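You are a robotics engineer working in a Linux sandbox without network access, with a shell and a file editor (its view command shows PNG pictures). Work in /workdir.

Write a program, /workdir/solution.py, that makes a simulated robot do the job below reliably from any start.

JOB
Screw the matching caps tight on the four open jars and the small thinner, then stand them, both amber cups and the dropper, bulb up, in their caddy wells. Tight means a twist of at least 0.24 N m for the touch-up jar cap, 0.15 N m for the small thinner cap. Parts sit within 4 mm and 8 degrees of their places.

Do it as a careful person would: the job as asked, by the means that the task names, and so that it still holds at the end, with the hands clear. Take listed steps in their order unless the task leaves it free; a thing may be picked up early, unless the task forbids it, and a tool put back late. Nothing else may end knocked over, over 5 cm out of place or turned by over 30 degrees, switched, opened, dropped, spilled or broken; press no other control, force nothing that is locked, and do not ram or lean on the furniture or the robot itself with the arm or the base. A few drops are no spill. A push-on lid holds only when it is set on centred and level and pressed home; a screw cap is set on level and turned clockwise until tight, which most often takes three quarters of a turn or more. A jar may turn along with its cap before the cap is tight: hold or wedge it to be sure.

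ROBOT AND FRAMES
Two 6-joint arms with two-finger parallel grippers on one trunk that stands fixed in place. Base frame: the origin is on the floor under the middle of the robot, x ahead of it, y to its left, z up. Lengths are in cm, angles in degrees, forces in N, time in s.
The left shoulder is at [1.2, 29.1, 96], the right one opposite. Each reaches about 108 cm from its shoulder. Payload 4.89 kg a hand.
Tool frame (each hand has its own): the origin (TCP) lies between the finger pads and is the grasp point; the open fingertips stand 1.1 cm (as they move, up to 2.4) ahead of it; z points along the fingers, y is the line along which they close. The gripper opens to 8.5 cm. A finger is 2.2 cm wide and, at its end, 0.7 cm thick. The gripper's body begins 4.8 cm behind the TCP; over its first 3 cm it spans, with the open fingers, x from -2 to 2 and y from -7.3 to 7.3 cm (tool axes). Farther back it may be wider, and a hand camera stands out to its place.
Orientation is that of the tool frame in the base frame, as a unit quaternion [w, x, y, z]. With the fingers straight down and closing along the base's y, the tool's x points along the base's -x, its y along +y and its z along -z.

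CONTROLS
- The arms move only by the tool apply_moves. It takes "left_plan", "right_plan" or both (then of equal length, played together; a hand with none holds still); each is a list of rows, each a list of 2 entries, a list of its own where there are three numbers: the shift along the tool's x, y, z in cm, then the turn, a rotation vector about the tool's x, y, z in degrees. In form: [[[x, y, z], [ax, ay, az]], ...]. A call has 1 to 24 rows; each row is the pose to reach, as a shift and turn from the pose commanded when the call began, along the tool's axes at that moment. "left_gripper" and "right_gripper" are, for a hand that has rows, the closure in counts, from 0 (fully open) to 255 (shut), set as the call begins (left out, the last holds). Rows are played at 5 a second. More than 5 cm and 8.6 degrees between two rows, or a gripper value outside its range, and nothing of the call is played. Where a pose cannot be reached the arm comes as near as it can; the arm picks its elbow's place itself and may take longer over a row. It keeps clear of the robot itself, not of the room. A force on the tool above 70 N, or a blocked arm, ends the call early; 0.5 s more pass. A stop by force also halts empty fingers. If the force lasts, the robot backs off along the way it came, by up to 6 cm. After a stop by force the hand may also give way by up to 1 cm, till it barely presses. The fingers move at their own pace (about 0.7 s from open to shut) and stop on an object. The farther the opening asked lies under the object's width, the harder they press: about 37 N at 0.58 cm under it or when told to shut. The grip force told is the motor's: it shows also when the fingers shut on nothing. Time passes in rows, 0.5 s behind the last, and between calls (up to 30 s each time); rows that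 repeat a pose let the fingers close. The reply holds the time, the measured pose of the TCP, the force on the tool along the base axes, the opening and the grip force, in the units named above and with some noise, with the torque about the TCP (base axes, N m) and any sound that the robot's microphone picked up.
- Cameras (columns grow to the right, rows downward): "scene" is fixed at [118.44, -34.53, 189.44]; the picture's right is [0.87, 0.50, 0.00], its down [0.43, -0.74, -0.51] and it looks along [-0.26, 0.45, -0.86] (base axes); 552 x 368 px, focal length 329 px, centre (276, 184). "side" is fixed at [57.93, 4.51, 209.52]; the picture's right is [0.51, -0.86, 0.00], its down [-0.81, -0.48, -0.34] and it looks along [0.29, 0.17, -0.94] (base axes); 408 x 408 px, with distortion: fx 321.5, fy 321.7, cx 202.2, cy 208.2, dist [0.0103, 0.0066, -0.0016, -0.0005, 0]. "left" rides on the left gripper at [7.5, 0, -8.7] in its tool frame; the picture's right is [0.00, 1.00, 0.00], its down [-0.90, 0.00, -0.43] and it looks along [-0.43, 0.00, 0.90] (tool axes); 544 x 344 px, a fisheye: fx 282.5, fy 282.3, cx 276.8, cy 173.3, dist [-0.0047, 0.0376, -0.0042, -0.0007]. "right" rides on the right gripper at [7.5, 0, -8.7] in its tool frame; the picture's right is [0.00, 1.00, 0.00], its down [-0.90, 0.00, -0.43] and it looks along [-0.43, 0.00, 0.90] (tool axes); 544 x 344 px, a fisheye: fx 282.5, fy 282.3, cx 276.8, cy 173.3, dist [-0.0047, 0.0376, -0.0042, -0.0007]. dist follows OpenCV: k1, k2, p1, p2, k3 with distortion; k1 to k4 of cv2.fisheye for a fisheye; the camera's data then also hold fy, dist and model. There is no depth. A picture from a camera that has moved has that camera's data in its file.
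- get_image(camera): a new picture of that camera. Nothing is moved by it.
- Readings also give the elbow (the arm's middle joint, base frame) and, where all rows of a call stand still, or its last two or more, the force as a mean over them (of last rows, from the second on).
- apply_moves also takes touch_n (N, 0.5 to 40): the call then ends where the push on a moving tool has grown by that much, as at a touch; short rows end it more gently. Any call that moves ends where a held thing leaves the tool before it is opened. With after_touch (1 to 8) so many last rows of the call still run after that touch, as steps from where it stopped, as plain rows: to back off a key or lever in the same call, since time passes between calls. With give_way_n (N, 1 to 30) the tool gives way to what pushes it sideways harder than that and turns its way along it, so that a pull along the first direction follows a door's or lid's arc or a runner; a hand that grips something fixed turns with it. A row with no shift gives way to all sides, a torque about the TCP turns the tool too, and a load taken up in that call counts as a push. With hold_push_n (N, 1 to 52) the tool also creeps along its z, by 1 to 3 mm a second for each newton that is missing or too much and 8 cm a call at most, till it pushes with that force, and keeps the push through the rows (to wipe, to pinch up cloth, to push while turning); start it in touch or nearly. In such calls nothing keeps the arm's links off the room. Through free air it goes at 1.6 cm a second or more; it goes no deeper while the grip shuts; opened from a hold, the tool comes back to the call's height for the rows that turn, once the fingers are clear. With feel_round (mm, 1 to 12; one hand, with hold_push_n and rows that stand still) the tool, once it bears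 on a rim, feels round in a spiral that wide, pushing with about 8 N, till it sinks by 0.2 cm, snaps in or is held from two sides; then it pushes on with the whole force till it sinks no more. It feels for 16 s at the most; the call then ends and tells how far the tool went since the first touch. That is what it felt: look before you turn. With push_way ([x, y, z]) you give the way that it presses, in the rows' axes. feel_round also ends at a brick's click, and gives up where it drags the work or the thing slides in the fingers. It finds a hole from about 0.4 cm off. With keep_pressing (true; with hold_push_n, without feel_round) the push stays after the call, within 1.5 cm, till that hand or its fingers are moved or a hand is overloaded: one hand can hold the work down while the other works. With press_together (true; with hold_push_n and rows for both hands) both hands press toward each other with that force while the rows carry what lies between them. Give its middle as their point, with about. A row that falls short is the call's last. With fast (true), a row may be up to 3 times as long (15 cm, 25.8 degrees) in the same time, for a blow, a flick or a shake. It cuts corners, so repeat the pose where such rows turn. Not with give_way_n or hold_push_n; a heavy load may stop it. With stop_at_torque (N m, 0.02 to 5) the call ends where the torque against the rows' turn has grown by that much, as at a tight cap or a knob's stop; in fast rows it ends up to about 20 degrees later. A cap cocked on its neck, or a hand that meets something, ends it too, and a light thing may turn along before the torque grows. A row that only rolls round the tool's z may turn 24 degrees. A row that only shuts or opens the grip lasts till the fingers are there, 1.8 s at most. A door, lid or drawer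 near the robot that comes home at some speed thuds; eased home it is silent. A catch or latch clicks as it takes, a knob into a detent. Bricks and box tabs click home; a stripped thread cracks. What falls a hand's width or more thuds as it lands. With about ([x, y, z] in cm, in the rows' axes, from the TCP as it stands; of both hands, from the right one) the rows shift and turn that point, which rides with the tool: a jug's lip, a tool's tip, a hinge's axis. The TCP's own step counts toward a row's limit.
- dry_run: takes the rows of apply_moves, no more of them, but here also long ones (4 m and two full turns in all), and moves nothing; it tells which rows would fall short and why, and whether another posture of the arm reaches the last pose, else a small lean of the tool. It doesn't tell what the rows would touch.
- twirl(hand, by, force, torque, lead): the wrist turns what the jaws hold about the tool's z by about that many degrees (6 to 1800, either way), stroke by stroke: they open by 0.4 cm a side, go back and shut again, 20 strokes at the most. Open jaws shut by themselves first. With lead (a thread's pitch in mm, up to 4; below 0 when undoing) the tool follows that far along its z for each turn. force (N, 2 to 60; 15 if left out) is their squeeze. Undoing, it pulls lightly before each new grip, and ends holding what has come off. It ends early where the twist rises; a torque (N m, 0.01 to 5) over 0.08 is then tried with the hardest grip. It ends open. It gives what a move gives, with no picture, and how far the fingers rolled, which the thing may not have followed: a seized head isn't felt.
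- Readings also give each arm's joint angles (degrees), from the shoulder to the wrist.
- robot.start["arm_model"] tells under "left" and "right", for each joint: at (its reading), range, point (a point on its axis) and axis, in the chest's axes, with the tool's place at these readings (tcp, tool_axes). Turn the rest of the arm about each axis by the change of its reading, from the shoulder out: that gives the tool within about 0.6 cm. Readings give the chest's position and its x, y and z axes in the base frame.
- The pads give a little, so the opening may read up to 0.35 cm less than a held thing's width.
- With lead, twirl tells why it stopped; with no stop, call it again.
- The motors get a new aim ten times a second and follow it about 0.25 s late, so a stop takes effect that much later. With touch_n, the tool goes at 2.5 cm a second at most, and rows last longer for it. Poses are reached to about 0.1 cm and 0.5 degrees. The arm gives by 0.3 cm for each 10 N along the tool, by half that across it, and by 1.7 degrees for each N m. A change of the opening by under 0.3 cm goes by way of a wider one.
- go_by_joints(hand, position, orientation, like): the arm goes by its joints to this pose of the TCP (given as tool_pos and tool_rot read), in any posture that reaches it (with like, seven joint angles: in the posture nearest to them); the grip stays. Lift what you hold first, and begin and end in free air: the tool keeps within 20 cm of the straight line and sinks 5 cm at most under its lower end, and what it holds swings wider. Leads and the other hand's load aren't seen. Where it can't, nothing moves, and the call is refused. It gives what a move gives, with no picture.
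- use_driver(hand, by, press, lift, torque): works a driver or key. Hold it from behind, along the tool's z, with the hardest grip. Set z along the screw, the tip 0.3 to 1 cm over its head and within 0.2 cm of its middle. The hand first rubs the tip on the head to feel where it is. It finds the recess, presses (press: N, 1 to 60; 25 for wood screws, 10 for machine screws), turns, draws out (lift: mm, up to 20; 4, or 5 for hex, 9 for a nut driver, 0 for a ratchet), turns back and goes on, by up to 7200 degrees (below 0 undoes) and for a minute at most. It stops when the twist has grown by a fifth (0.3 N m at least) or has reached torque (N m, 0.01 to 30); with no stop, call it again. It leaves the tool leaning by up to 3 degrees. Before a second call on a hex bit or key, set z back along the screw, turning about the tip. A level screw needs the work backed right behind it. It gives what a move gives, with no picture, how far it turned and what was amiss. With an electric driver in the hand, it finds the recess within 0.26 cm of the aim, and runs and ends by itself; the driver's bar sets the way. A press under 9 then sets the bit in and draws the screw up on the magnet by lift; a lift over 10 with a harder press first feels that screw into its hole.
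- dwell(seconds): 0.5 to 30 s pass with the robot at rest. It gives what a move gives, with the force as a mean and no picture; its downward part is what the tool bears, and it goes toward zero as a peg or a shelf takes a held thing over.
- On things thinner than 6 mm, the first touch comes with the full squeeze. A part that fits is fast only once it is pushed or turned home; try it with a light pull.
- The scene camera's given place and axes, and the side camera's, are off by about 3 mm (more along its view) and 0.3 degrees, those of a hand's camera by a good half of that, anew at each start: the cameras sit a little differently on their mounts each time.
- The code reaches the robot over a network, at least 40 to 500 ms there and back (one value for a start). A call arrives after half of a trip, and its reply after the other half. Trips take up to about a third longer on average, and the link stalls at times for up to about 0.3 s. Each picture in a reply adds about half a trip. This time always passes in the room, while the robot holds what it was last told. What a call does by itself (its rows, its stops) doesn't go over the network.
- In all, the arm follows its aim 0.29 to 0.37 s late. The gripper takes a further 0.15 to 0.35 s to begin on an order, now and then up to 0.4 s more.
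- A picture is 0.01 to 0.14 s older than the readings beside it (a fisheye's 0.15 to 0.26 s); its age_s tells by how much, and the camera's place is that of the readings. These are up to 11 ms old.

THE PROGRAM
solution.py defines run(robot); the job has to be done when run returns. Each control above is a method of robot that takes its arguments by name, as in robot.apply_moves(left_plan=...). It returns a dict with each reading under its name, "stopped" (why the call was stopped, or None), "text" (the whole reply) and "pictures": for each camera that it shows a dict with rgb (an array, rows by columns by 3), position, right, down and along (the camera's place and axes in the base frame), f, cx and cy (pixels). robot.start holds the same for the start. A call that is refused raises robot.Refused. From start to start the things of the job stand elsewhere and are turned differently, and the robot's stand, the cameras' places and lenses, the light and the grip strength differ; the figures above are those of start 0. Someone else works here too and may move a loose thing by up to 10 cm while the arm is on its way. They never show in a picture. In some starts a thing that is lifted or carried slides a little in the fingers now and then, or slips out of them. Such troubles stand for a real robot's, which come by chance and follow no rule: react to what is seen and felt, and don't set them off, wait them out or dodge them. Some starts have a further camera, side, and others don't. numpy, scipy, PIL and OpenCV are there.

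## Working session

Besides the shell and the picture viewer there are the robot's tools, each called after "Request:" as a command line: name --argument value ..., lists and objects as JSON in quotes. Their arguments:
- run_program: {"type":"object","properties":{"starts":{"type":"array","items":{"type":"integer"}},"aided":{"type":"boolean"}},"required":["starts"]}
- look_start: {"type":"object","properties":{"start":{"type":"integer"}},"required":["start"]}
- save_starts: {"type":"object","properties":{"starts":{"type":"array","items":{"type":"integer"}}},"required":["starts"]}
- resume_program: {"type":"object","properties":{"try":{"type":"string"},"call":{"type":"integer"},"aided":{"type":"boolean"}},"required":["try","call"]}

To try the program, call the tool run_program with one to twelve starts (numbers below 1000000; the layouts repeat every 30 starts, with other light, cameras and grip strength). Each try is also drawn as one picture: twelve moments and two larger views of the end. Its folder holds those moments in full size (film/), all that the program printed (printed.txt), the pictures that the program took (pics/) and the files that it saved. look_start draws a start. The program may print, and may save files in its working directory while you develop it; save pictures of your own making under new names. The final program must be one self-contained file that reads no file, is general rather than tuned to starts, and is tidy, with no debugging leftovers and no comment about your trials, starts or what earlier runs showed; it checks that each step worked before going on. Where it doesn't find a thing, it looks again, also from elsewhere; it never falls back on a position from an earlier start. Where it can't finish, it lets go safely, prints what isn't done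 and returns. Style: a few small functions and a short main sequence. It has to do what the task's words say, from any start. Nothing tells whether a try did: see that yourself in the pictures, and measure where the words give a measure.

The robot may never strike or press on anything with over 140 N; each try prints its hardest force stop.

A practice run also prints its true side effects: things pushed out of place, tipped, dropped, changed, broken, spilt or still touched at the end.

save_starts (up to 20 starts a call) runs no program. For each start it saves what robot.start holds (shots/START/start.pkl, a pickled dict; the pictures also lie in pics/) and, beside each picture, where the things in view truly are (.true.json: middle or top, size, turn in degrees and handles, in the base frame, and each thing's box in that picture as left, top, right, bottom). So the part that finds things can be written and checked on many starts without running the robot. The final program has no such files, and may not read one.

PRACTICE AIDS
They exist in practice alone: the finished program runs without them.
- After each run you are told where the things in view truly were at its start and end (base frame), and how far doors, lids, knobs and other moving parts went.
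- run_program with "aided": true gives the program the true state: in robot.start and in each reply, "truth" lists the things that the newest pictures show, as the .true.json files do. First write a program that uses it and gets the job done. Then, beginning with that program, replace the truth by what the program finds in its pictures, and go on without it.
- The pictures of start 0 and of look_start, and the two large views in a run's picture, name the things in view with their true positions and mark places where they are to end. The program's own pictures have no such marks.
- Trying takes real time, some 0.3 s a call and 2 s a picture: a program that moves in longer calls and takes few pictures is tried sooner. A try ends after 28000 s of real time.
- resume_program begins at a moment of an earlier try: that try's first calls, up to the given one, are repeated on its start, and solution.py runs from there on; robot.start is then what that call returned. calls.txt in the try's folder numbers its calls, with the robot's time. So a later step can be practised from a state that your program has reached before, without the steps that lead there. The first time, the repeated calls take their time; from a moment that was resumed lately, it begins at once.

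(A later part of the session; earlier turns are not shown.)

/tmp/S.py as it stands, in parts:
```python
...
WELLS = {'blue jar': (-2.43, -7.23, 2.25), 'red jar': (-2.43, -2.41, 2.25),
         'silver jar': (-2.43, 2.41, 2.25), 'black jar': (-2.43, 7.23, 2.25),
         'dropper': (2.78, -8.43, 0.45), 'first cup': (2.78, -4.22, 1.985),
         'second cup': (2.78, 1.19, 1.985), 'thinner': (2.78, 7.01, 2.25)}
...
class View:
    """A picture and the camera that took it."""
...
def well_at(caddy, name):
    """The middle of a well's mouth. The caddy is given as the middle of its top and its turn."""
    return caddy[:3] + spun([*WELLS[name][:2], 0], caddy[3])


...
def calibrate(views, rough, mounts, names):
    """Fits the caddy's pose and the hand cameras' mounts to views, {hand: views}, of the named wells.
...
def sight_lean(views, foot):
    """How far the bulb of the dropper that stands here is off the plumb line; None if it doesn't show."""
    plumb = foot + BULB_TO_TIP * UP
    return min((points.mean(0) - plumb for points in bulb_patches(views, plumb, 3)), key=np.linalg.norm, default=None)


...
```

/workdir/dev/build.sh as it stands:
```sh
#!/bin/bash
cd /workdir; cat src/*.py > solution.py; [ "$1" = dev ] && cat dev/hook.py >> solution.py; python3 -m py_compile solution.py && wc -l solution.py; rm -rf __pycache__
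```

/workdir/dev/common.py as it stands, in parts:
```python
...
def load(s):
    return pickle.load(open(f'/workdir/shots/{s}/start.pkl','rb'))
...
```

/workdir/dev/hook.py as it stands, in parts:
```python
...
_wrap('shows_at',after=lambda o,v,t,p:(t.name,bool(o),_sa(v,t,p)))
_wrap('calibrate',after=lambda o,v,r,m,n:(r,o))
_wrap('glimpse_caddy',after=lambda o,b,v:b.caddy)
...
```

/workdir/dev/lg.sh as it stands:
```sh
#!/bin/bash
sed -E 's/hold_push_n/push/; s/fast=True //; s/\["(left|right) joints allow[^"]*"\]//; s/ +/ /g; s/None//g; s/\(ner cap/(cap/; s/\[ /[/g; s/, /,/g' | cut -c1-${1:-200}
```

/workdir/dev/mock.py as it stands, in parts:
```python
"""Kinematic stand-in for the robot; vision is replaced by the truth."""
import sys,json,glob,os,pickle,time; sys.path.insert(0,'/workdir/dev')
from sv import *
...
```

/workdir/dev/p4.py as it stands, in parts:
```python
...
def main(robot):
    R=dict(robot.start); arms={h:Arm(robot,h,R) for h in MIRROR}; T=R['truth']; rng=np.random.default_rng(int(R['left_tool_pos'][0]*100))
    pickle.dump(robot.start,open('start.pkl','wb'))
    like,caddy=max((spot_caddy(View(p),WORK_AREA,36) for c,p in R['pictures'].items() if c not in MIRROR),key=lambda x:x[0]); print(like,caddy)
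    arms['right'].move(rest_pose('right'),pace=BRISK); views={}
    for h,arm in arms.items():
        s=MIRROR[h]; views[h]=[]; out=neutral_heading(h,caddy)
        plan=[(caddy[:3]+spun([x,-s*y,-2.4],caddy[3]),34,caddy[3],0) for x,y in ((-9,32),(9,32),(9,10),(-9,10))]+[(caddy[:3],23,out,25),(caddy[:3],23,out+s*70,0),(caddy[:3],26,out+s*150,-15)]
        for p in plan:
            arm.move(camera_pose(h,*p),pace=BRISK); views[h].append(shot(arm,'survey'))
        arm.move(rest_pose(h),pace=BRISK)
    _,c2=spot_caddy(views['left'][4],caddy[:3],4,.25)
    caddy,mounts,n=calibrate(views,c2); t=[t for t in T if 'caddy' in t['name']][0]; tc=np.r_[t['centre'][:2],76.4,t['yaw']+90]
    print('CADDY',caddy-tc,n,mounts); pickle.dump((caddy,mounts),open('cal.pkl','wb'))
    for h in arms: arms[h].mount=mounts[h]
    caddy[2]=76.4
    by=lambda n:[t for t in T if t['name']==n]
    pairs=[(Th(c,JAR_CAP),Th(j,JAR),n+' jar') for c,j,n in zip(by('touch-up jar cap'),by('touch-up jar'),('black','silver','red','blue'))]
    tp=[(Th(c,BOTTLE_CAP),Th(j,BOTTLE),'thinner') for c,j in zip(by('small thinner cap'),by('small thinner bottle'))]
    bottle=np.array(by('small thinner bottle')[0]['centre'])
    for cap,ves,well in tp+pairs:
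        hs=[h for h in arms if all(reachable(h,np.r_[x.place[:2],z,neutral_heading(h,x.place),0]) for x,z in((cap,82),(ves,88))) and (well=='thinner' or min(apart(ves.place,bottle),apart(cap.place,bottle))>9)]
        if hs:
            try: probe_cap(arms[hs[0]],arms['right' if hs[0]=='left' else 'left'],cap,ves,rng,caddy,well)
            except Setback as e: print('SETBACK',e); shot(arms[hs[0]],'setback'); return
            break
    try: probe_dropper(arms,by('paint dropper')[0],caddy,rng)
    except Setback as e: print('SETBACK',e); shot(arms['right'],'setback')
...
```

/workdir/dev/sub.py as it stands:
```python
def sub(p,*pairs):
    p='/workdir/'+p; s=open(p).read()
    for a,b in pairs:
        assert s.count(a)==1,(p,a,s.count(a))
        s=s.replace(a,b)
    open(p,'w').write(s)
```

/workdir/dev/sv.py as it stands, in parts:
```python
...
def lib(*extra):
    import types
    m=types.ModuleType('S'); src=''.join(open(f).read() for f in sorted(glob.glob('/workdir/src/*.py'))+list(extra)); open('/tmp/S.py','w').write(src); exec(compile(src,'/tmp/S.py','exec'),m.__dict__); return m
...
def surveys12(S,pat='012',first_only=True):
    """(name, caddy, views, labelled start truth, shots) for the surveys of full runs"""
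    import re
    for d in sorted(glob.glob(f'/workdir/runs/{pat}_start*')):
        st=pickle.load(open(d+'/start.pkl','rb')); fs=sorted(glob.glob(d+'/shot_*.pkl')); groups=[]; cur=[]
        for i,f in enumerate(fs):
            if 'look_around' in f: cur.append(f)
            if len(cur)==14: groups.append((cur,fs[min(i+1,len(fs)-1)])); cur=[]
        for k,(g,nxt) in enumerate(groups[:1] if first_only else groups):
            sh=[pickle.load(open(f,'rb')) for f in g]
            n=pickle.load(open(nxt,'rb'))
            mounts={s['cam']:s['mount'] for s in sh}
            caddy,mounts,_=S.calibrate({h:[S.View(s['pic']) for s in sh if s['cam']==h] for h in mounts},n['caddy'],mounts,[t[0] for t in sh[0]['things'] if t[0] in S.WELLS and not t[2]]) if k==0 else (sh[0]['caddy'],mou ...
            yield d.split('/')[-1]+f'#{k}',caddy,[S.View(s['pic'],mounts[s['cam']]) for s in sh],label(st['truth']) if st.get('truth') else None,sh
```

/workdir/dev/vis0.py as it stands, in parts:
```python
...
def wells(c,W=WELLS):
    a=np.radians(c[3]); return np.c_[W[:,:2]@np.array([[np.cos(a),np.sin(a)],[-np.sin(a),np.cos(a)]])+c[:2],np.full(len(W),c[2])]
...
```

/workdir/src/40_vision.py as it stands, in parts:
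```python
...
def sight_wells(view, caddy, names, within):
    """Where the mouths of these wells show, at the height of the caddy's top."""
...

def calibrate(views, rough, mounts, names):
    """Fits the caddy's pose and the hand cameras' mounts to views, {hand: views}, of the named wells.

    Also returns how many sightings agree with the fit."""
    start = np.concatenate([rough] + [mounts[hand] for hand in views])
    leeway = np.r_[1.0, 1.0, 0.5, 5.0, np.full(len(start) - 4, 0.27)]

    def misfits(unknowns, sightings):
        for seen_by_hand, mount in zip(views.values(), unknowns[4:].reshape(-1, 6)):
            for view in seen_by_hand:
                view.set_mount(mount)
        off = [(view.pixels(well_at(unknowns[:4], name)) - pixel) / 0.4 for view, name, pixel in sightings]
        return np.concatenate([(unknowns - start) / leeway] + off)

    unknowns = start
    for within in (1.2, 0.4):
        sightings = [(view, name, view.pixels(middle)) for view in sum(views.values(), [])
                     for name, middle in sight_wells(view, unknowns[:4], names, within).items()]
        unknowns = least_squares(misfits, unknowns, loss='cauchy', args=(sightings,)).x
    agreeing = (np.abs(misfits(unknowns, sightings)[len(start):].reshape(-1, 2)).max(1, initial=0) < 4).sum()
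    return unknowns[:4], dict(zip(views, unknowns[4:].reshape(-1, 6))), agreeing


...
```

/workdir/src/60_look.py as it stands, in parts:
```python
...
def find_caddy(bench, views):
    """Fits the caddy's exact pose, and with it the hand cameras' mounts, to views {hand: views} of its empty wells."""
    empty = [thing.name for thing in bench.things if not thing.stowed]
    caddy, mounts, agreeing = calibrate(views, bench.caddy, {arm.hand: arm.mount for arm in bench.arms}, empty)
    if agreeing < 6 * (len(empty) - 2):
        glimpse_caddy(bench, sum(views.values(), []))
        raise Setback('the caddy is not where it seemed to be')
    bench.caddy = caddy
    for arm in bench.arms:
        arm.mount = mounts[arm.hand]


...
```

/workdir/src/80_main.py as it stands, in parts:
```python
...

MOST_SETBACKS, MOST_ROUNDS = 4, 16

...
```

```bash
cd /workdir; grep -E "^(<< dab|>> home_in)" runs/017_start18/log.txt | head -21 | cut -c1-120; grep -B1 "<< dab" runs/017_start18/log.txt | grep "^t" | head -20 | sed -E 's/.*(p\[[^]]*\]) (F\[[^]]*\]).*rel[^]]*\](.*)/\1 \2 \3/' | cut -c1-150 | awk 'NR%4==1'; grep -B6 "Setback: the fingers did not" runs/017_start19/log.txt | dev/lg.sh 200
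cat > dev/cal2.py <<'E'
import sys; sys.path.insert(0,'dev')
from sv import *
S=lib()
for d in sorted(glob.glob('runs/01[37]_start*')):
    sh=[pickle.load(open(f,'rb')) for f in sorted(glob.glob(d+'/shot_*.pkl'))[-14:]]
    mounts={s['cam']:s['mount'] for s in sh}; c0=sh[0]['caddy']
    V={h:[S.View(s['pic']) for s in sh if s['cam']==h] for h in mounts}
    t=[t for s in sh for t in s['truth'] if 'caddy' in t['name']][-1]; true=np.r_[t['centre'][:2],76.4,t['yaw']+90]
    c,m,n=S.calibrate(V,c0,mounts,list(S.WELLS))
    tt=[t for s in sh for t in s['truth'] if 'dropper' in t['name']][-1]
    VV=sum(V.values(),[]); l1=S.sight_lean(VV,S.well_at(c,'dropper')-1.85*S.UP)
    l0=S.sight_lean([S.View(s['pic'],s['mount']) for s in sh],S.well_at(c0,'dropper')-1.85*S.UP)
    print(d[5:].ljust(12),'old',c0-true,'new',c-true,n,'tilt',tt['tilt'],'lean old %.2f new %.2f'%(np.linalg.norm(l0),np.linalg.norm(l1)))
E
python3 dev/cal2.py
```

```text
>> home_in ('silver cap', 'right tilt 0 head 176 cost 0.1', array([ 88.29, -11.72,  78.84]), array([-0.12,  0.  ,  2.85]
<< dab sunk 0.02 at [ 88.26 -11.68  78.82] lever [0.89 0.01] cpu0.0
<< dab sunk 0.02 at [ 88.49 -11.74  78.82] lever [ 0.13 -0.6 ] cpu0.0
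<< dab sunk 0.02 at [ 88.48 -11.87  78.82] lever [-0.82 -0.59] cpu0.0
<< dab sunk 0.03 at [ 88.33 -12.06  78.81] lever [-0.59  0.24] cpu0.0
<< dab sunk 0.02 at [ 88.2  -11.92  78.82] lever [ 0.45 -0.29] cpu0.0
<< dab sunk 0.04 at [ 88.3  -11.89  78.8 ] lever [-0.83  0.39] cpu0.0
<< dab sunk 0.04 at [ 88.09 -11.98  78.8 ] lever [-0.74 -0.13] cpu0.0
<< dab sunk 0.04 at [ 87.94 -11.98  78.8 ] lever [-0.26  0.61] cpu0.0
<< dab sunk 0.04 at [ 87.9  -11.78  78.8 ] lever [0.18 0.86] cpu0.0
<< dab sunk 0.00 at [ 87.9  -11.64  78.84] lever [-0.06  0.43] cpu0.0
<< dab sunk 0.01 at [ 87.86 -11.58  78.83] lever [1.15 0.57] cpu0.0
<< dab sunk 0.04 at [ 88.02 -11.62  78.8 ] lever [-0.43  0.66] cpu0.0
<< dab sunk 0.01 at [ 87.92 -11.37  78.83] lever [0.39 0.03] cpu0.0
<< dab sunk 0.02 at [ 88.06 -11.42  78.82] lever [1.26 0.17] cpu0.0
<< dab sunk 0.01 at [ 88.08 -11.31  78.83] lever [0.17 0.02] cpu0.0
<< dab sunk 0.03 at [ 88.21 -11.51  78.81] lever [-0.02  0.59] cpu0.0
<< dab sunk 0.03 at [ 88.22 -11.27  78.81] lever [ 0.67 -0.22] cpu0.0
<< dab sunk 0.00 at [ 88.33 -11.31  78.84] lever [-0.83  0.33] cpu0.0
<< dab sunk 0.03 at [ 88.24 -11.36  78.81] lever [ 0.64 -0.02] cpu0.0
<< dab sunk 0.01 at [ 88.21 -11.29  78.83] lever [ 0.9  -0.32] cpu0.0
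p[ 88.39 -11.7   81.67 176.45   0.12] F[-1.5, -1.1, 4.3]    [(jar [88.2 -11.7 76.4] 120.0 0) (jar cap [89.0 -11.7 79.7] 131.0 1)]
p[ 88.32 -11.97  81.67 156.46   0.11] F[-1.2, -0.7, 4.2]    [(jar [88.3 -11.7 76.4] 120.0 0) (jar cap [88.8 -12.2 79.7] 111.0 0)]
p[ 87.98 -11.87  81.65 136.21   0.09] F[-2.0, -0.3, 7.2]    [(jar [88.3 -11.7 76.4] 120.0 0) (jar cap [88.4 -12.3 79.7] 91.0 1)]
p[ 87.98 -11.46  81.68 116.66  -0.28] F[-2.1, 0.1, 5.9]    [(jar [88.4 -11.7 76.4] 119.0 1) (jar cap [88.2 -12.0 79.7] 71.0 0)]
p[ 88.23 -11.38  81.66  96.65  -0.16] F[-1.4, -0.7, 9.1]    [(jar [88.5 -11.7 76.4] 119.0 1) (jar cap [88.3 -12.0 79.7] 52.0 1)]
>> grasp thinner cap
t319.2 r open=4.4 n3 p[86.81 -21.38 88.56 4.93 0. ] F[0.2,-0.6,0.3] M[0.03,0.01,0.0] w4.44 g0.0 [(thi cap [86.8 -21.6 74.8] -61.0 0)]
t322.2 r touch_n=4 n3 p[86.88 -21.66 82.93 5.39 0. ] F[0.6,0.1,0.2] M[0.0,-0.01,0.01] w4.44 g0.0 [(thi cap [86.8 -21.6 74.8] -61.0 0)]
t324.6 r touch_n=4 n5 p[86.64 -21.32 78.68 4.93 0. ] F[-0.5,-0.2,0.5] M[0.03,0.01,-0.03] w4.44 g0.1 []
t326.5 r touch_n=4 n6 p[86.68 -21.43 76.96 4.93 0. ] F[0.3,-0.9,0.0] M[0.01,0.01,0.01] w4.44 g0.1 []
t328.7 r open=0.0 n1 p[86.67 -21.43 76.96 4.93 0. ] F[0.9,0.4,0.7] M[-0.01,0.0,0.0] w0.02 g29.3 []
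Setback: the fingers did not close on the thinner cap.
013_start10  old [-0.03  0.08  0.08 -0.16] new [-0.01  0.11  0.07 -0.17] 23 tilt 5 lean old 0.68 new 0.70
013_start11  old [ 0.08 -0.05  0.05  0.61] new [ 0.1  -0.13  0.06  0.51] 30 tilt 0 lean old 0.06 new 0.03
013_start12  old [ 0.19 -0.    0.13 -0.  ] new [ 0.07  0.02  0.13 -0.36] 34 tilt 0 lean old 0.27 new 0.12
013_start14  old [-0.07  0.01  0.07  0.46] new [-0.02 -0.02  0.06  0.34] 35 tilt 0 lean old 0.10 new 0.05
013_start15  old [ 0.1   0.05 -0.04 -0.04] new [ 0.1   0.05  0.09 -0.01] 28 tilt 0 lean old 0.17 new 0.20
013_start16  old [-0.01  0.04  0.17  0.19] new [-0.01  0.01  0.34  0.16] 27 tilt 1 lean old 0.10 new 0.06
013_start17  old [ 0.05 -0.06 -0.06 -0.13] new [ 0.03 -0.02  0.04 -0.12] 32 tilt 0 lean old 0.02 new 0.03
013_start2   old [-0.07  0.08  0.02  0.12] new [-0.07  0.07  0.13  0.11] 27 tilt 3 lean old 0.60 new 0.54
013_start5   old [ 0.09  0.07  0.08 -0.2 ] new [ 0.11  0.07  0.13 -0.17] 31 tilt 3 lean old 0.61 new 0.58
013_start6   old [ 0.02  0.02  0.19 -0.04] new [ 0.04 -0.03  0.21 -0.3 ] 30 tilt 6 lean old 0.74 new 0.82
013_start7   old [ 0.05 -0.03  0.09  0.12] new [ 0.07 -0.07 -0.02  0.02] 31 tilt 0 lean old 0.02 new 0.07
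013_start8   old [-0.    0.03  0.07  0.42] new [0.03 0.   0.11 0.47] 31 tilt 0 lean old 0.19 new 0.17
017_start18  old [ 0.14 -0.04  0.04  0.12] new [ 0.06 -0.09  0.03  0.08] 28 tilt 3 lean old 0.45 new 0.51
017_start19  old [0.16 0.15 0.02 0.79] new [0.04 0.06 0.13 0.28] 21 tilt 5 lean old 0.53 new 0.69
```

```bash
cd /workdir; grep -h "<< calibrate" -A3 runs/013_start*/log.txt | grep -oE "np.int64\([0-9]+\)" | tr -dc '0-9\n' | sort -n | tr '\n' ' '; python3 - <<'E'
import sys; sys.path.insert(0,'/workdir/dev')
from sub import sub
sub('src/40_vision.py',
("def calibrate(views, rough, mounts, names):","def calibrate(views, rough, mounts):"),
("to views, {hand: views}, of the named wells.","to views, {hand: views}, of the wells."),
("sight_wells(view, unknowns[:4], names, within)","sight_wells(view, unknowns[:4], WELLS, within)"))
sub('src/60_look.py',
("""to views {hand: views} of its empty wells.\"\"\"
    empty = [thing.name for thing in bench.things if not thing.stowed]
    caddy, mounts, agreeing = calibrate(views, bench.caddy, {arm.hand: arm.mount for arm in bench.arms}, empty)
    if agreeing < 6 * (len(empty) - 2):
""","""to views, {hand: views}.\"\"\"
    caddy, mounts, agreeing = calibrate(views, bench.caddy, {arm.hand: arm.mount for arm in bench.arms})
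    if agreeing < sum(1 if thing.stowed else 4.5 for thing in bench.things):    # empty wells show much better
"""))
sub('src/80_main.py',("MOST_SETBACKS, MOST_ROUNDS = 4, 16","MOST_SETBACKS, MOST_ROUNDS = 5, 20"))
sub('dev/hook.py',("lambda o,v,r,m,n:(r,o)","lambda o,v,r,m:(r,o)"))
sub('dev/sv.py',(",mounts,[t[0] for t in sh[0]['things'] if t[0] in S.WELLS and not t[2]])",",mounts)"))
E
dev/build.sh dev
```

```text
640 640 640 640 640 640 640 640 640 640 640 640 6459 6468 6471 6473 6476 6476 6477 6477 6478 6479 6480 6480 6484 6485 6487 6492 6493 6493 6495 1314 solution.py
```

Request:
run_program --starts '[20,21,22,23,24,25,26,27,28,29]' --aided true

```text
start 20: the program ran to its end; ended at 1252 s after 704 calls; force stops 0; side effects: none; picture: runs/018_start20/film.png
truly, at the start (base frame, cm): paint caddy middle [85.9, 10.0, 75.2], turned -104.0 degrees; touch-up jar middle [81.7, 36.4, 76.4], turned 83.0 degrees; touch-up jar middle [75.7, 36.0, 76.4], turned -68.0 degrees; touch-up jar middle [72.8, 30.0, 76.4], turned -176.0 degrees; touch-up jar middle [94.5, 32.4, 76.4], turned -27.0 degrees; small thinner bottle middle [92.7, 25.7, 78.8], turned 22.0 degrees; amber measuring cup middle [89.7, -6.1, 75.9], turned -92.0 degrees; amber measuring cup middle [86.0, -20.5, 75.9], turned -146.0 degrees; paint dropper middle [73.5, 8.2, 74.5], turned -5.0 degrees; touch-up jar cap middle [81.5, -8.7, 74.8], turned 49.0 degrees; touch-up jar cap middle [78.8, -16.6, 74.8], turned 18.0 degrees; touch-up jar cap middle [89.8, -13.7, 74.8], turned -177.0 degrees; touch-up jar cap middle [72.9, -19.9, 74.8], turned 73.0 degrees; small thinner cap middle [72.0, -7.2, 74.8], turned -144.0 degrees
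truly, at the end (base frame, cm): paint caddy middle [85.9, 10.0, 75.2], turned -104.0 degrees; touch-up jar middle [86.3, 26.5, 75.7], turned -144.0 degrees; touch-up jar middle [84.0, 12.8, 77.0], turned -5.0 degrees; touch-up jar middle [83.1, 8.3, 77.0], turned -116.0 degrees; touch-up jar middle [82.0, 3.5, 77.0], turned 51.0 degrees; small thinner bottle middle [90.4, 16.0, 79.4], turned 161.0 degrees; amber measuring cup middle [87.7, 5.1, 76.5], turned -146.0 degrees; amber measuring cup middle [89.0, 10.6, 76.5], turned 172.0 degrees; paint dropper middle [86.3, 1.2, 79.9], turned 49.0 degrees; touch-up jar cap middle [87.4, 25.0, 75.7], turned -126.0 degrees; touch-up jar cap middle [84.0, 12.8, 79.0], turned 173.0 degrees; touch-up jar cap middle [83.1, 8.3, 78.9], turned -64.0 degrees; touch-up jar cap middle [82.0, 3.6, 79.0], turned -51.0 degrees; small thinner cap middle [90.4, 16.0, 83.7], turned 102.0 degrees
truly, parts that move: kitchen scale tare button slides from 0 (shut) to 2 (open) mm: -0 at the start, -0 to -0 on the way, -0 at the end
Setback: the fingers did not close on the silver cap.
Setback: the black jar slipped out of the fingers.
Setback: the black jar is not to be seen.
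Setback: the black jar is not to be seen.
Setback: the black jar is not to be seen.
clock 1251.5 surveys 7 dabs 27 twists ['0.26', '0.57', '0.43', '0.42', '0.40']

start 21: the program ran to its end; ended at 1102 s after 572 calls; force stops 0; side effects: none; picture: runs/018_start21/film.png
truly, at the start (base frame, cm): paint caddy middle [89.1, 10.2, 75.2], turned -87.0 degrees; touch-up jar middle [89.6, 41.5, 76.4], turned 75.0 degrees; touch-up jar middle [84.3, 29.1, 76.4], turned -14.0 degrees; touch-up jar middle [77.7, 18.8, 76.4], turned -109.0 degrees; touch-up jar middle [94.1, 25.8, 76.4], turned -177.0 degrees; small thinner bottle middle [76.2, 31.4, 78.8], turned -90.0 degrees; amber measuring cup middle [102.4, 1.1, 75.9], turned -91.0 degrees; amber measuring cup middle [78.2, -20.9, 75.9], turned 124.0 degrees; paint dropper middle [78.5, 8.2, 74.5], turned -5.0 degrees; touch-up jar cap middle [94.1, -9.4, 74.8], turned -107.0 degrees; touch-up jar cap middle [88.5, -17.2, 74.8], turned 1.0 degrees; touch-up jar cap middle [79.5, -14.4, 74.8], turned 87.0 degrees; touch-up jar cap middle [77.5, -8.2, 74.8], turned -1.0 degrees; small thinner cap middle [78.8, -0.9, 74.8], turned 52.0 degrees
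truly, at the end (base frame, cm): paint caddy middle [89.1, 10.2, 75.2], turned -87.0 degrees; touch-up jar middle [86.3, 17.4, 77.0], turned 148.0 degrees; touch-up jar middle [86.5, 12.5, 77.0], turned 72.0 degrees; touch-up jar middle [86.8, 7.7, 77.0], turned -10.0 degrees; touch-up jar middle [87.2, 2.9, 77.0], turned -35.0 degrees; small thinner bottle middle [91.7, 17.4, 79.4], turned 44.0 degrees; amber measuring cup middle [92.0, 11.4, 76.5], turned -58.0 degrees; amber measuring cup middle [92.2, 6.2, 76.5], turned 113.0 degrees; paint dropper middle [92.4, 1.9, 79.9], turned 44.0 degrees; touch-up jar cap middle [86.3, 17.4, 78.9], turned 118.0 degrees; touch-up jar cap middle [86.5, 12.5, 79.0], turned -157.0 degrees; touch-up jar cap middle [86.8, 7.7, 78.9], turned -173.0 degrees; touch-up jar cap middle [87.2, 2.9, 79.0], turned -111.0 degrees; small thinner cap middle [91.7, 17.4, 83.7], turned -42.0 degrees
truly, parts that move: kitchen scale tare button slides from 0 (shut) to 2 (open) mm: -0 at the start, -0 to -0 on the way, -0 at the end
clock 1102.4 surveys 3 dabs 21 twists ['0.26', '0.59', '0.37', '0.40', '0.44']

start 22: the program ran to its end; ended at 1005 s after 557 calls; force stops 0; side effects: none; picture: runs/018_start22/film.png
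truly, at the start (base frame, cm): paint caddy middle [88.7, 17.1, 75.2], turned -85.0 degrees; touch-up jar middle [86.0, 34.7, 76.4], turned -134.0 degrees; touch-up jar middle [78.4, 30.4, 76.4], turned -174.0 degrees; touch-up jar middle [92.6, 43.5, 76.4], turned -72.0 degrees; touch-up jar middle [81.0, 43.8, 76.4], turned -45.0 degrees; small thinner bottle middle [97.3, 35.8, 78.8], turned -139.0 degrees; amber measuring cup middle [101.5, 6.5, 75.9], turned -75.0 degrees; amber measuring cup middle [92.4, -12.0, 75.9], turned -84.0 degrees; paint dropper middle [78.5, 13.2, 74.5], turned -5.0 degrees; touch-up jar cap middle [76.8, -7.9, 74.8], turned -95.0 degrees; touch-up jar cap middle [84.3, -11.6, 74.8], turned -60.0 degrees; touch-up jar cap middle [76.2, 0.3, 74.8], turned 41.0 degrees; touch-up jar cap middle [77.4, -16.7, 74.8], turned 18.0 degrees; small thinner cap middle [86.1, -1.0, 74.8], turned -123.0 degrees
truly, at the end (base frame, cm): paint caddy middle [88.8, 17.1, 75.2], turned -85.0 degrees; touch-up jar middle [85.7, 24.0, 77.0], turned -52.0 degrees; touch-up jar middle [86.3, 19.4, 77.0], turned -86.0 degrees; touch-up jar middle [86.5, 14.6, 77.0], turned 59.0 degrees; touch-up jar middle [87.1, 9.7, 77.0], turned 89.0 degrees; small thinner bottle middle [90.8, 24.2, 79.4], turned -1.0 degrees; amber measuring cup middle [91.4, 18.6, 76.5], turned -128.0 degrees; amber measuring cup middle [92.0, 13.2, 76.5], turned -114.0 degrees; paint dropper middle [92.3, 9.1, 79.9], turned 45.0 degrees; touch-up jar cap middle [85.7, 24.0, 78.9], turned 87.0 degrees; touch-up jar cap middle [86.3, 19.4, 79.0], turned 115.0 degrees; touch-up jar cap middle [86.5, 14.6, 78.9], turned -123.0 degrees; touch-up jar cap middle [87.1, 9.7, 79.0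], turned -134.0 degrees; small thinner cap middle [90.8, 24.2, 83.7], turned 100.0 degrees
truly, parts that move: kitchen scale tare button slides from 0 (shut) to 2 (open) mm: -0 at the start, -0 to -0 on the way, -0 at the end
clock 1004.6 surveys 2 dabs 29 twists ['0.28', '0.39', '0.65', '0.47', '0.39']

start 23: the program ran to its end; ended at 1158 s after 500 calls; force stops 0; side effects: none; picture: runs/018_start23/film.png
truly, at the start (base frame, cm): paint caddy middle [83.7, 6.5, 75.2], turned -96.0 degrees; touch-up jar middle [91.0, 27.8, 76.4], turned 72.0 degrees; touch-up jar middle [82.0, 21.2, 76.4], turned 86.0 degrees; touch-up jar middle [75.0, 30.8, 76.4], turned -104.0 degrees; touch-up jar middle [83.6, 29.4, 76.4], turned 33.0 degrees; small thinner bottle middle [85.3, 38.5, 78.8], turned 12.0 degrees; amber measuring cup middle [94.5, 1.7, 75.9], turned -87.0 degrees; amber measuring cup middle [89.0, -16.8, 75.9], turned 172.0 degrees; paint dropper middle [73.5, 8.2, 74.5], turned -5.0 degrees; touch-up jar cap middle [78.1, -9.5, 74.8], turned 165.0 degrees; touch-up jar cap middle [72.6, -11.8, 74.8], turned 84.0 degrees; touch-up jar cap middle [86.9, -24.8, 74.8], turned -33.0 degrees; touch-up jar cap middle [72.2, -21.3, 74.8], turned 30.0 degrees; small thinner cap middle [72.0, -3.2, 74.8], turned -86.0 degrees; left model wing middle [98.2, -12.0, 74.7], turned -90.0 degrees
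truly, at the end (base frame, cm): paint caddy middle [83.6, 6.5, 75.2], turned -96.0 degrees; touch-up jar middle [82.0, 14.0, 77.0], turned 152.0 degrees; touch-up jar middle [81.4, 9.2, 77.0], turned 171.0 degrees; touch-up jar middle [81.0, 4.5, 77.0], turned -18.0 degrees; touch-up jar middle [80.4, -0.5, 77.0], turned 139.0 degrees; small thinner bottle middle [87.2, 13.2, 79.4], turned 140.0 degrees; amber measuring cup middle [86.5, 7.3, 76.5], turned 35.0 degrees; amber measuring cup middle [86.0, 1.9, 76.5], turned -177.0 degrees; paint dropper middle [85.4, -2.2, 79.9], turned 1.0 degrees; touch-up jar cap middle [82.0, 14.0, 78.9], turned -14.0 degrees; touch-up jar cap middle [81.4, 9.2, 79.0], turned -120.0 degrees; touch-up jar cap middle [81.0, 4.5, 78.9], turned 79.0 degrees; touch-up jar cap middle [80.4, -0.5, 79.0], turned -74.0 degrees; small thinner cap middle [87.2, 13.2, 83.7], turned 128.0 degrees
truly, parts that move: kitchen scale tare button slides from 0 (shut) to 2 (open) mm: -0 at the start, -0 to -0 on the way, -0 at the end
clock 1157.9 surveys 2 dabs 24 twists ['0.39', '0.49', '0.27', '0.40', '0.43']

start 24: the program ran to its end; ended at 982 s after 542 calls; force stops 0; side effects: none; picture: runs/018_start24/film.png
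truly, at the start (base frame, cm): paint caddy middle [80.3, 2.8, 75.2], turned -88.0 degrees; touch-up jar middle [69.5, 23.5, 76.4], turned 180.0 degrees; touch-up jar middle [68.3, 35.9, 76.4], turned -79.0 degrees; touch-up jar middle [78.9, 20.5, 76.4], turned -43.0 degrees; touch-up jar middle [81.7, 30.8, 76.4], turned -155.0 degrees; small thinner bottle middle [92.6, -3.2, 78.8], turned 180.0 degrees; amber measuring cup middle [82.0, -14.0, 75.9], turned -98.0 degrees; amber measuring cup middle [75.2, -25.5, 75.9], turned -118.0 degrees; paint dropper middle [68.5, 3.2, 74.5], turned -5.0 degrees; touch-up jar cap middle [69.8, -11.7, 74.8], turned 28.0 degrees; touch-up jar cap middle [69.3, 16.7, 74.8], turned -61.0 degrees; touch-up jar cap middle [84.9, -26.6, 74.8], turned -47.0 degrees; touch-up jar cap middle [75.4, -18.6, 74.8], turned 103.0 degrees; small thinner cap middle [67.7, -18.8, 74.8], turned 156.0 degrees; art brush middle [94.0, 12.0, 74.5], turned -82.0 degrees
truly, at the end (base frame, cm): paint caddy middle [80.3, 2.8, 75.2], turned -88.0 degrees; touch-up jar middle [77.6, 10.0, 77.0], turned -85.0 degrees; touch-up jar middle [77.9, 5.0, 77.0], turned 8.0 degrees; touch-up jar middle [78.0, 0.2, 77.0], turned 13.0 degrees; touch-up jar middle [78.1, -4.6, 77.0], turned -6.0 degrees; small thinner bottle middle [82.9, 9.8, 79.4], turned -26.0 degrees; amber measuring cup middle [83.1, 4.0, 76.5], turned -42.0 degrees; amber measuring cup middle [83.2, -1.4, 76.5], turned -102.0 degrees; paint dropper middle [83.5, -5.3, 79.9], turned 38.0 degrees; touch-up jar cap middle [77.6, 10.0, 78.9], turned -150.0 degrees; touch-up jar cap middle [77.9, 5.0, 79.0], turned 142.0 degrees; touch-up jar cap middle [78.0, 0.2, 78.9], turned 124.0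 degrees; touch-up jar cap middle [78.1, -4.6, 79.0], turned 83.0 degrees; small thinner cap middle [82.9, 9.8, 83.7], turned 38.0 degrees
truly, parts that move: kitchen scale tare button slides from 0 (shut) to 2 (open) mm: -0 at the start, -0 to -0 on the way, -0 at the end
clock 981.9 surveys 2 dabs 20 twists ['0.38', '0.24', '0.41', '0.67', '0.42']

start 25: the program ran to its end; ended at 988 s after 571 calls; force stops 0; side effects: none; picture: runs/018_start25/film.png
truly, at the start (base frame, cm): paint caddy middle [78.2, 6.8, 75.2], turned -94.0 degrees; touch-up jar middle [79.6, 36.9, 76.4], turned 177.0 degrees; touch-up jar middle [67.4, 40.1, 76.4], turned -158.0 degrees; touch-up jar middle [70.9, 24.9, 76.4], turned -47.0 degrees; touch-up jar middle [93.3, 31.8, 76.4], turned 13.0 degrees; small thinner bottle middle [78.5, 29.9, 78.8], turned 82.0 degrees; amber measuring cup middle [84.7, -9.9, 75.9], turned -80.0 degrees; amber measuring cup middle [79.5, -16.8, 75.9], turned -1.0 degrees; paint dropper middle [68.5, 8.2, 74.5], turned -5.0 degrees; touch-up jar cap middle [82.3, -23.4, 74.8], turned 6.0 degrees; touch-up jar cap middle [76.5, -10.0, 74.8], turned 56.0 degrees; touch-up jar cap middle [66.5, -17.3, 74.8], turned 147.0 degrees; touch-up jar cap middle [72.7, -21.7, 74.8], turned 107.0 degrees; small thinner cap middle [85.5, 23.0, 74.8], turned -105.0 degrees; left model wing middle [93.2, -12.0, 74.7], turned -90.0 degrees; art brush middle [94.0, 17.0, 74.5], turned -82.0 degrees
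truly, at the end (base frame, cm): paint caddy middle [78.2, 6.8, 75.2], turned -94.0 degrees; touch-up jar middle [76.3, 14.0, 77.0], turned -156.0 degrees; touch-up jar middle [76.0, 9.3, 77.0], turned -86.0 degrees; touch-up jar middle [75.7, 4.4, 77.0], turned 44.0 degrees; touch-up jar middle [75.2, -0.4, 77.0], turned 148.0 degrees; small thinner bottle middle [81.3, 13.4, 79.4], turned -147.0 degrees; amber measuring cup middle [80.7, 2.5, 76.5], turned -72.0 degrees; amber measuring cup middle [81.2, 7.8, 76.5], turned 46.0 degrees; paint dropper middle [80.5, -1.9, 79.9], turned 44.0 degrees; touch-up jar cap middle [76.3, 14.0, 78.9], turned -93.0 degrees; touch-up jar cap middle [76.0, 9.3, 79.0], turned -129.0 degrees; touch-up jar cap middle [75.7, 4.4, 78.9], turned -17.0 degrees; touch-up jar cap middle [75.2, -0.4, 79.0], turned -12.0 degrees; small thinner cap middle [81.3, 13.4, 83.7], turned 113.0 degrees
truly, parts that move: kitchen scale tare button slides from 0 (shut) to 2 (open) mm: -0 at the start, -0 to -0 on the way, -0 at the end
clock 988.5 surveys 3 dabs 17 twists ['0.25', '0.44', '0.37', '0.43', '0.37']

start 26: the program ran to its end; ended at 1065 s after 559 calls; force stops 0; side effects: none; picture: runs/018_start26/film.png
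truly, at the start (base frame, cm): paint caddy middle [83.8, 18.0, 75.2], turned -90.0 degrees; touch-up jar middle [78.4, 32.4, 76.4], turned 128.0 degrees; touch-up jar middle [89.2, 36.6, 76.4], turned -128.0 degrees; touch-up jar middle [78.3, 49.9, 76.4], turned -37.0 degrees; touch-up jar middle [95.9, 11.5, 76.4], turned 33.0 degrees; small thinner bottle middle [84.6, 43.3, 78.8], turned 158.0 degrees; amber measuring cup middle [89.7, -1.4, 75.9], turned -90.0 degrees; amber measuring cup middle [89.1, -10.2, 75.9], turned -6.0 degrees; paint dropper middle [73.5, 18.2, 74.5], turned -5.0 degrees; touch-up jar cap middle [81.2, -5.2, 74.8], turned 104.0 degrees; touch-up jar cap middle [79.7, 3.2, 74.8], turned -106.0 degrees; touch-up jar cap middle [73.9, 0.5, 74.8], turned -66.0 degrees; touch-up jar cap middle [75.2, -6.8, 74.8], turned 54.0 degrees; small thinner cap middle [74.0, 6.7, 74.8], turned 152.0 degrees; paint stirrer middle [96.4, 55.4, 74.2], turned -92.0 degrees
truly, at the end (base frame, cm): paint caddy middle [83.8, 18.0, 75.2], turned -90.0 degrees; touch-up jar middle [81.5, 25.2, 77.0], turned -163.0 degrees; touch-up jar middle [81.3, 20.5, 77.0], turned 3.0 degrees; touch-up jar middle [81.4, 15.6, 77.0], turned 44.0 degrees; touch-up jar middle [81.4, 10.7, 77.0], turned 171.0 degrees; small thinner bottle middle [86.7, 25.1, 79.4], turned -70.0 degrees; amber measuring cup middle [86.6, 13.7, 76.5], turned -149.0 degrees; amber measuring cup middle [86.7, 19.1, 76.5], turned -170.0 degrees; paint dropper middle [86.7, 9.4, 79.9], turned 47.0 degrees; touch-up jar cap middle [81.5, 25.2, 78.9], turned -110.0 degrees; touch-up jar cap middle [81.3, 20.5, 79.0], turned 15.0 degrees; touch-up jar cap middle [81.4, 15.6, 78.9], turned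 113.0 degrees; touch-up jar cap middle [81.4, 10.7, 79.0], turned -99.0 degrees; small thinner cap middle [86.7, 25.1, 83.7], turned -47.0 degrees
truly, parts that move: kitchen scale tare button slides from 0 (shut) to 2 (open) mm: -0 at the start, -0 to -0 on the way, -0 at the end
Setback: the fingers did not close on the second cup.
clock 1064.7 surveys 3 dabs 21 twists ['0.37', '0.42', '0.41', '0.26', '0.43']

start 27: the program ran to its end; ended at 1011 s after 535 calls; force stops 0; side effects: none; picture: runs/018_start27/film.png
truly, at the start (base frame, cm): paint caddy middle [88.8, 3.0, 75.2], turned -90.0 degrees; touch-up jar middle [79.9, 23.9, 76.4], turned 75.0 degrees; touch-up jar middle [95.5, 33.6, 76.4], turned 98.0 degrees; touch-up jar middle [86.0, 20.9, 76.4], turned -93.0 degrees; touch-up jar middle [86.1, 27.4, 76.4], turned 7.0 degrees; small thinner bottle middle [94.2, 26.6, 78.8], turned -19.0 degrees; amber measuring cup middle [91.3, -12.4, 75.9], turned 91.0 degrees; amber measuring cup middle [94.1, -20.9, 75.9], turned 110.0 degrees; paint dropper middle [78.5, 3.2, 74.5], turned -5.0 degrees; touch-up jar cap middle [78.3, -15.9, 74.8], turned -130.0 degrees; touch-up jar cap middle [78.5, 17.3, 74.8], turned 21.0 degrees; touch-up jar cap middle [78.4, -8.7, 74.8], turned 133.0 degrees; touch-up jar cap middle [84.7, -23.7, 74.8], turned 160.0 degrees; small thinner cap middle [89.4, -29.9, 74.8], turned 54.0 degrees
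truly, at the end (base frame, cm): paint caddy middle [88.8, 3.0, 75.2], turned -90.0 degrees; touch-up jar middle [86.4, 10.2, 77.0], turned 156.0 degrees; touch-up jar middle [86.5, 5.4, 77.0], turned 58.0 degrees; touch-up jar middle [86.5, 0.5, 77.0], turned -1.0 degrees; touch-up jar middle [86.5, -4.3, 77.0], turned 80.0 degrees; small thinner bottle middle [91.7, 10.0, 79.4], turned 112.0 degrees; amber measuring cup middle [91.7, 4.2, 76.5], turned 71.0 degrees; amber measuring cup middle [91.7, -1.3, 76.5], turned 122.0 degrees; paint dropper middle [91.7, -5.5, 79.9], turned 37.0 degrees; touch-up jar cap middle [86.4, 10.2, 78.9], turned 43.0 degrees; touch-up jar cap middle [86.5, 5.4, 79.0], turned 115.0 degrees; touch-up jar cap middle [86.5, 0.5, 78.9], turned -44.0 degrees; touch-up jar cap middle [86.5, -4.3, 79.0], turned 33.0 degrees; small thinner cap middle [91.7, 10.0, 83.7], turned 76.0 degrees
truly, parts that move: kitchen scale tare button slides from 0 (shut) to 2 (open) mm: -0 at the start, -0 to -0 on the way, -0 at the end
clock 1010.6 surveys 2 dabs 18 twists ['0.43', '0.80', '0.79', '0.4', '0.27']

start 28: the program ran to its end; ended at 829 s after 454 calls; force stops 0; side effects: none; picture: runs/018_start28/film.png
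truly, at the start (base frame, cm): paint caddy middle [63.8, 3.0, 75.2], turned -90.0 degrees; touch-up jar middle [56.6, 17.5, 76.4], turned -68.0 degrees; touch-up jar middle [63.1, 27.1, 76.4], turned -3.0 degrees; touch-up jar middle [81.6, 27.0, 76.4], turned -86.0 degrees; touch-up jar middle [71.8, 17.5, 76.4], turned -12.0 degrees; small thinner bottle middle [58.3, 37.2, 78.8], turned 125.0 degrees; amber measuring cup middle [57.4, -11.9, 75.9], turned 173.0 degrees; amber measuring cup middle [65.8, -18.8, 75.9], turned -8.0 degrees; paint dropper middle [53.5, 3.2, 74.5], turned -5.0 degrees; touch-up jar cap middle [57.6, -24.7, 74.8], turned 42.0 degrees; touch-up jar cap middle [50.9, -24.4, 74.8], turned 41.0 degrees; touch-up jar cap middle [58.3, -18.4, 74.8], turned -24.0 degrees; touch-up jar cap middle [73.5, 1.0, 74.8], turned 6.0 degrees; small thinner cap middle [75.6, -4.8, 74.8], turned -18.0 degrees; left model wing middle [78.2, -17.0, 74.7], turned -90.0 degrees; kitchen scale tare button middle [86.8, -21.1, 75.9], slid to -0.0 (shut 0.0, open 0.2)
truly, at the end (base frame, cm): paint caddy middle [63.8, 3.0, 75.2], turned -90.0 degrees; touch-up jar middle [61.4, 10.3, 77.0], turned 17.0 degrees; touch-up jar middle [61.3, 5.4, 77.0], turned 88.0 degrees; touch-up jar middle [61.3, 0.4, 77.0], turned 10.0 degrees; touch-up jar middle [61.5, -4.4, 77.0], turned 140.0 degrees; small thinner bottle middle [66.7, 10.0, 79.4], turned -120.0 degrees; amber measuring cup middle [66.6, 4.0, 76.5], turned 158.0 degrees; amber measuring cup middle [66.5, -1.4, 76.5], turned 3.0 degrees; paint dropper middle [66.3, -5.5, 79.9], turned -5.0 degrees; touch-up jar cap middle [61.4, 10.3, 78.9], turned -111.0 degrees; touch-up jar cap middle [61.3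, 5.4, 79.0], turned -114.0 degrees; touch-up jar cap middle [61.3, 0.4, 78.9], turned 179.0 degrees; touch-up jar cap middle [61.5, -4.4, 79.0], turned -121.0 degrees; small thinner cap middle [66.7, 10.0, 83.7], turned -134.0 degrees; paint stirrer middle [76.4, 40.4, 74.2], turned -92.0 degrees; paint stirrer middle [80.1, 41.4, 74.2], turned -86.0 degrees
truly, parts that move: kitchen scale tare button slides from 0 (shut) to 2 (open) mm: -0 at the start, -0 to -0 on the way, -0 at the end
clock 828.9 surveys 2 dabs 18 twists ['0.37', '0.48', '0.25', '0.40', '0.40']

start 29: the program ran to its end; ended at 1075 s after 554 calls; force stops 0; side effects: none; picture: runs/018_start29/film.png
truly, at the start (base frame, cm): paint caddy middle [83.8, 3.0, 75.2], turned -90.0 degrees; touch-up jar middle [74.6, 25.3, 76.4], turned 89.0 degrees; touch-up jar middle [83.3, 33.5, 76.4], turned 106.0 degrees; touch-up jar middle [73.4, 17.2, 76.4], turned -174.0 degrees; touch-up jar middle [82.0, 23.8, 76.4], turned -59.0 degrees; small thinner bottle middle [94.4, 27.4, 78.8], turned -174.0 degrees; amber measuring cup middle [93.6, -4.2, 75.9], turned -2.0 degrees; amber measuring cup middle [73.9, -23.6, 75.9], turned -89.0 degrees; paint dropper middle [73.5, 3.2, 74.5], turned -5.0 degrees; touch-up jar cap middle [88.9, -13.7, 74.8], turned -84.0 degrees; touch-up jar cap middle [72.7, -10.7, 74.8], turned 14.0 degrees; touch-up jar cap middle [87.9, -21.1, 74.8], turned -17.0 degrees; touch-up jar cap middle [81.3, -18.1, 74.8], turned -104.0 degrees; small thinner cap middle [93.2, 2.8, 74.8], turned -135.0 degrees; art brush middle [99.0, 12.0, 74.5], turned -82.0 degrees
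truly, at the end (base frame, cm): paint caddy middle [83.8, 3.0, 75.2], turned -90.0 degrees; touch-up jar middle [81.5, 10.2, 77.0], turned 169.0 degrees; touch-up jar middle [81.5, 5.4, 77.0], turned -163.0 degrees; touch-up jar middle [81.4, 0.6, 77.0], turned -111.0 degrees; touch-up jar middle [81.4, -4.2, 77.0], turned 77.0 degrees; small thinner bottle middle [86.7, 9.9, 79.4], turned -44.0 degrees; amber measuring cup middle [86.8, 4.2, 76.5], turned -40.0 degrees; amber measuring cup middle [86.7, -1.1, 76.5], turned -75.0 degrees; paint dropper middle [86.6, -5.4, 79.9], turned 0.0 degrees; touch-up jar cap middle [81.5, 10.2, 78.9], turned 49.0 degrees; touch-up jar cap middle [81.5, 5.4, 79.0], turned -138.0 degrees; touch-up jar cap middle [81.4, 0.6, 78.9], turned 143.0 degrees; touch-up jar cap middle [81.4, -4.2, 79.0], turned 106.0 degrees; small thinner cap middle [86.7, 9.9, 83.7], turned 89.0 degrees
truly, parts that move: kitchen scale tare button slides from 0 (shut) to 2 (open) mm: -0 at the start, -0 to -0 on the way, -0 at the end
Setback: the fingers did not close on the first cup.
clock 1074.6 surveys 3 dabs 24 twists ['0.25', '0.43', '0.53', '0.39', '0.39']
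```

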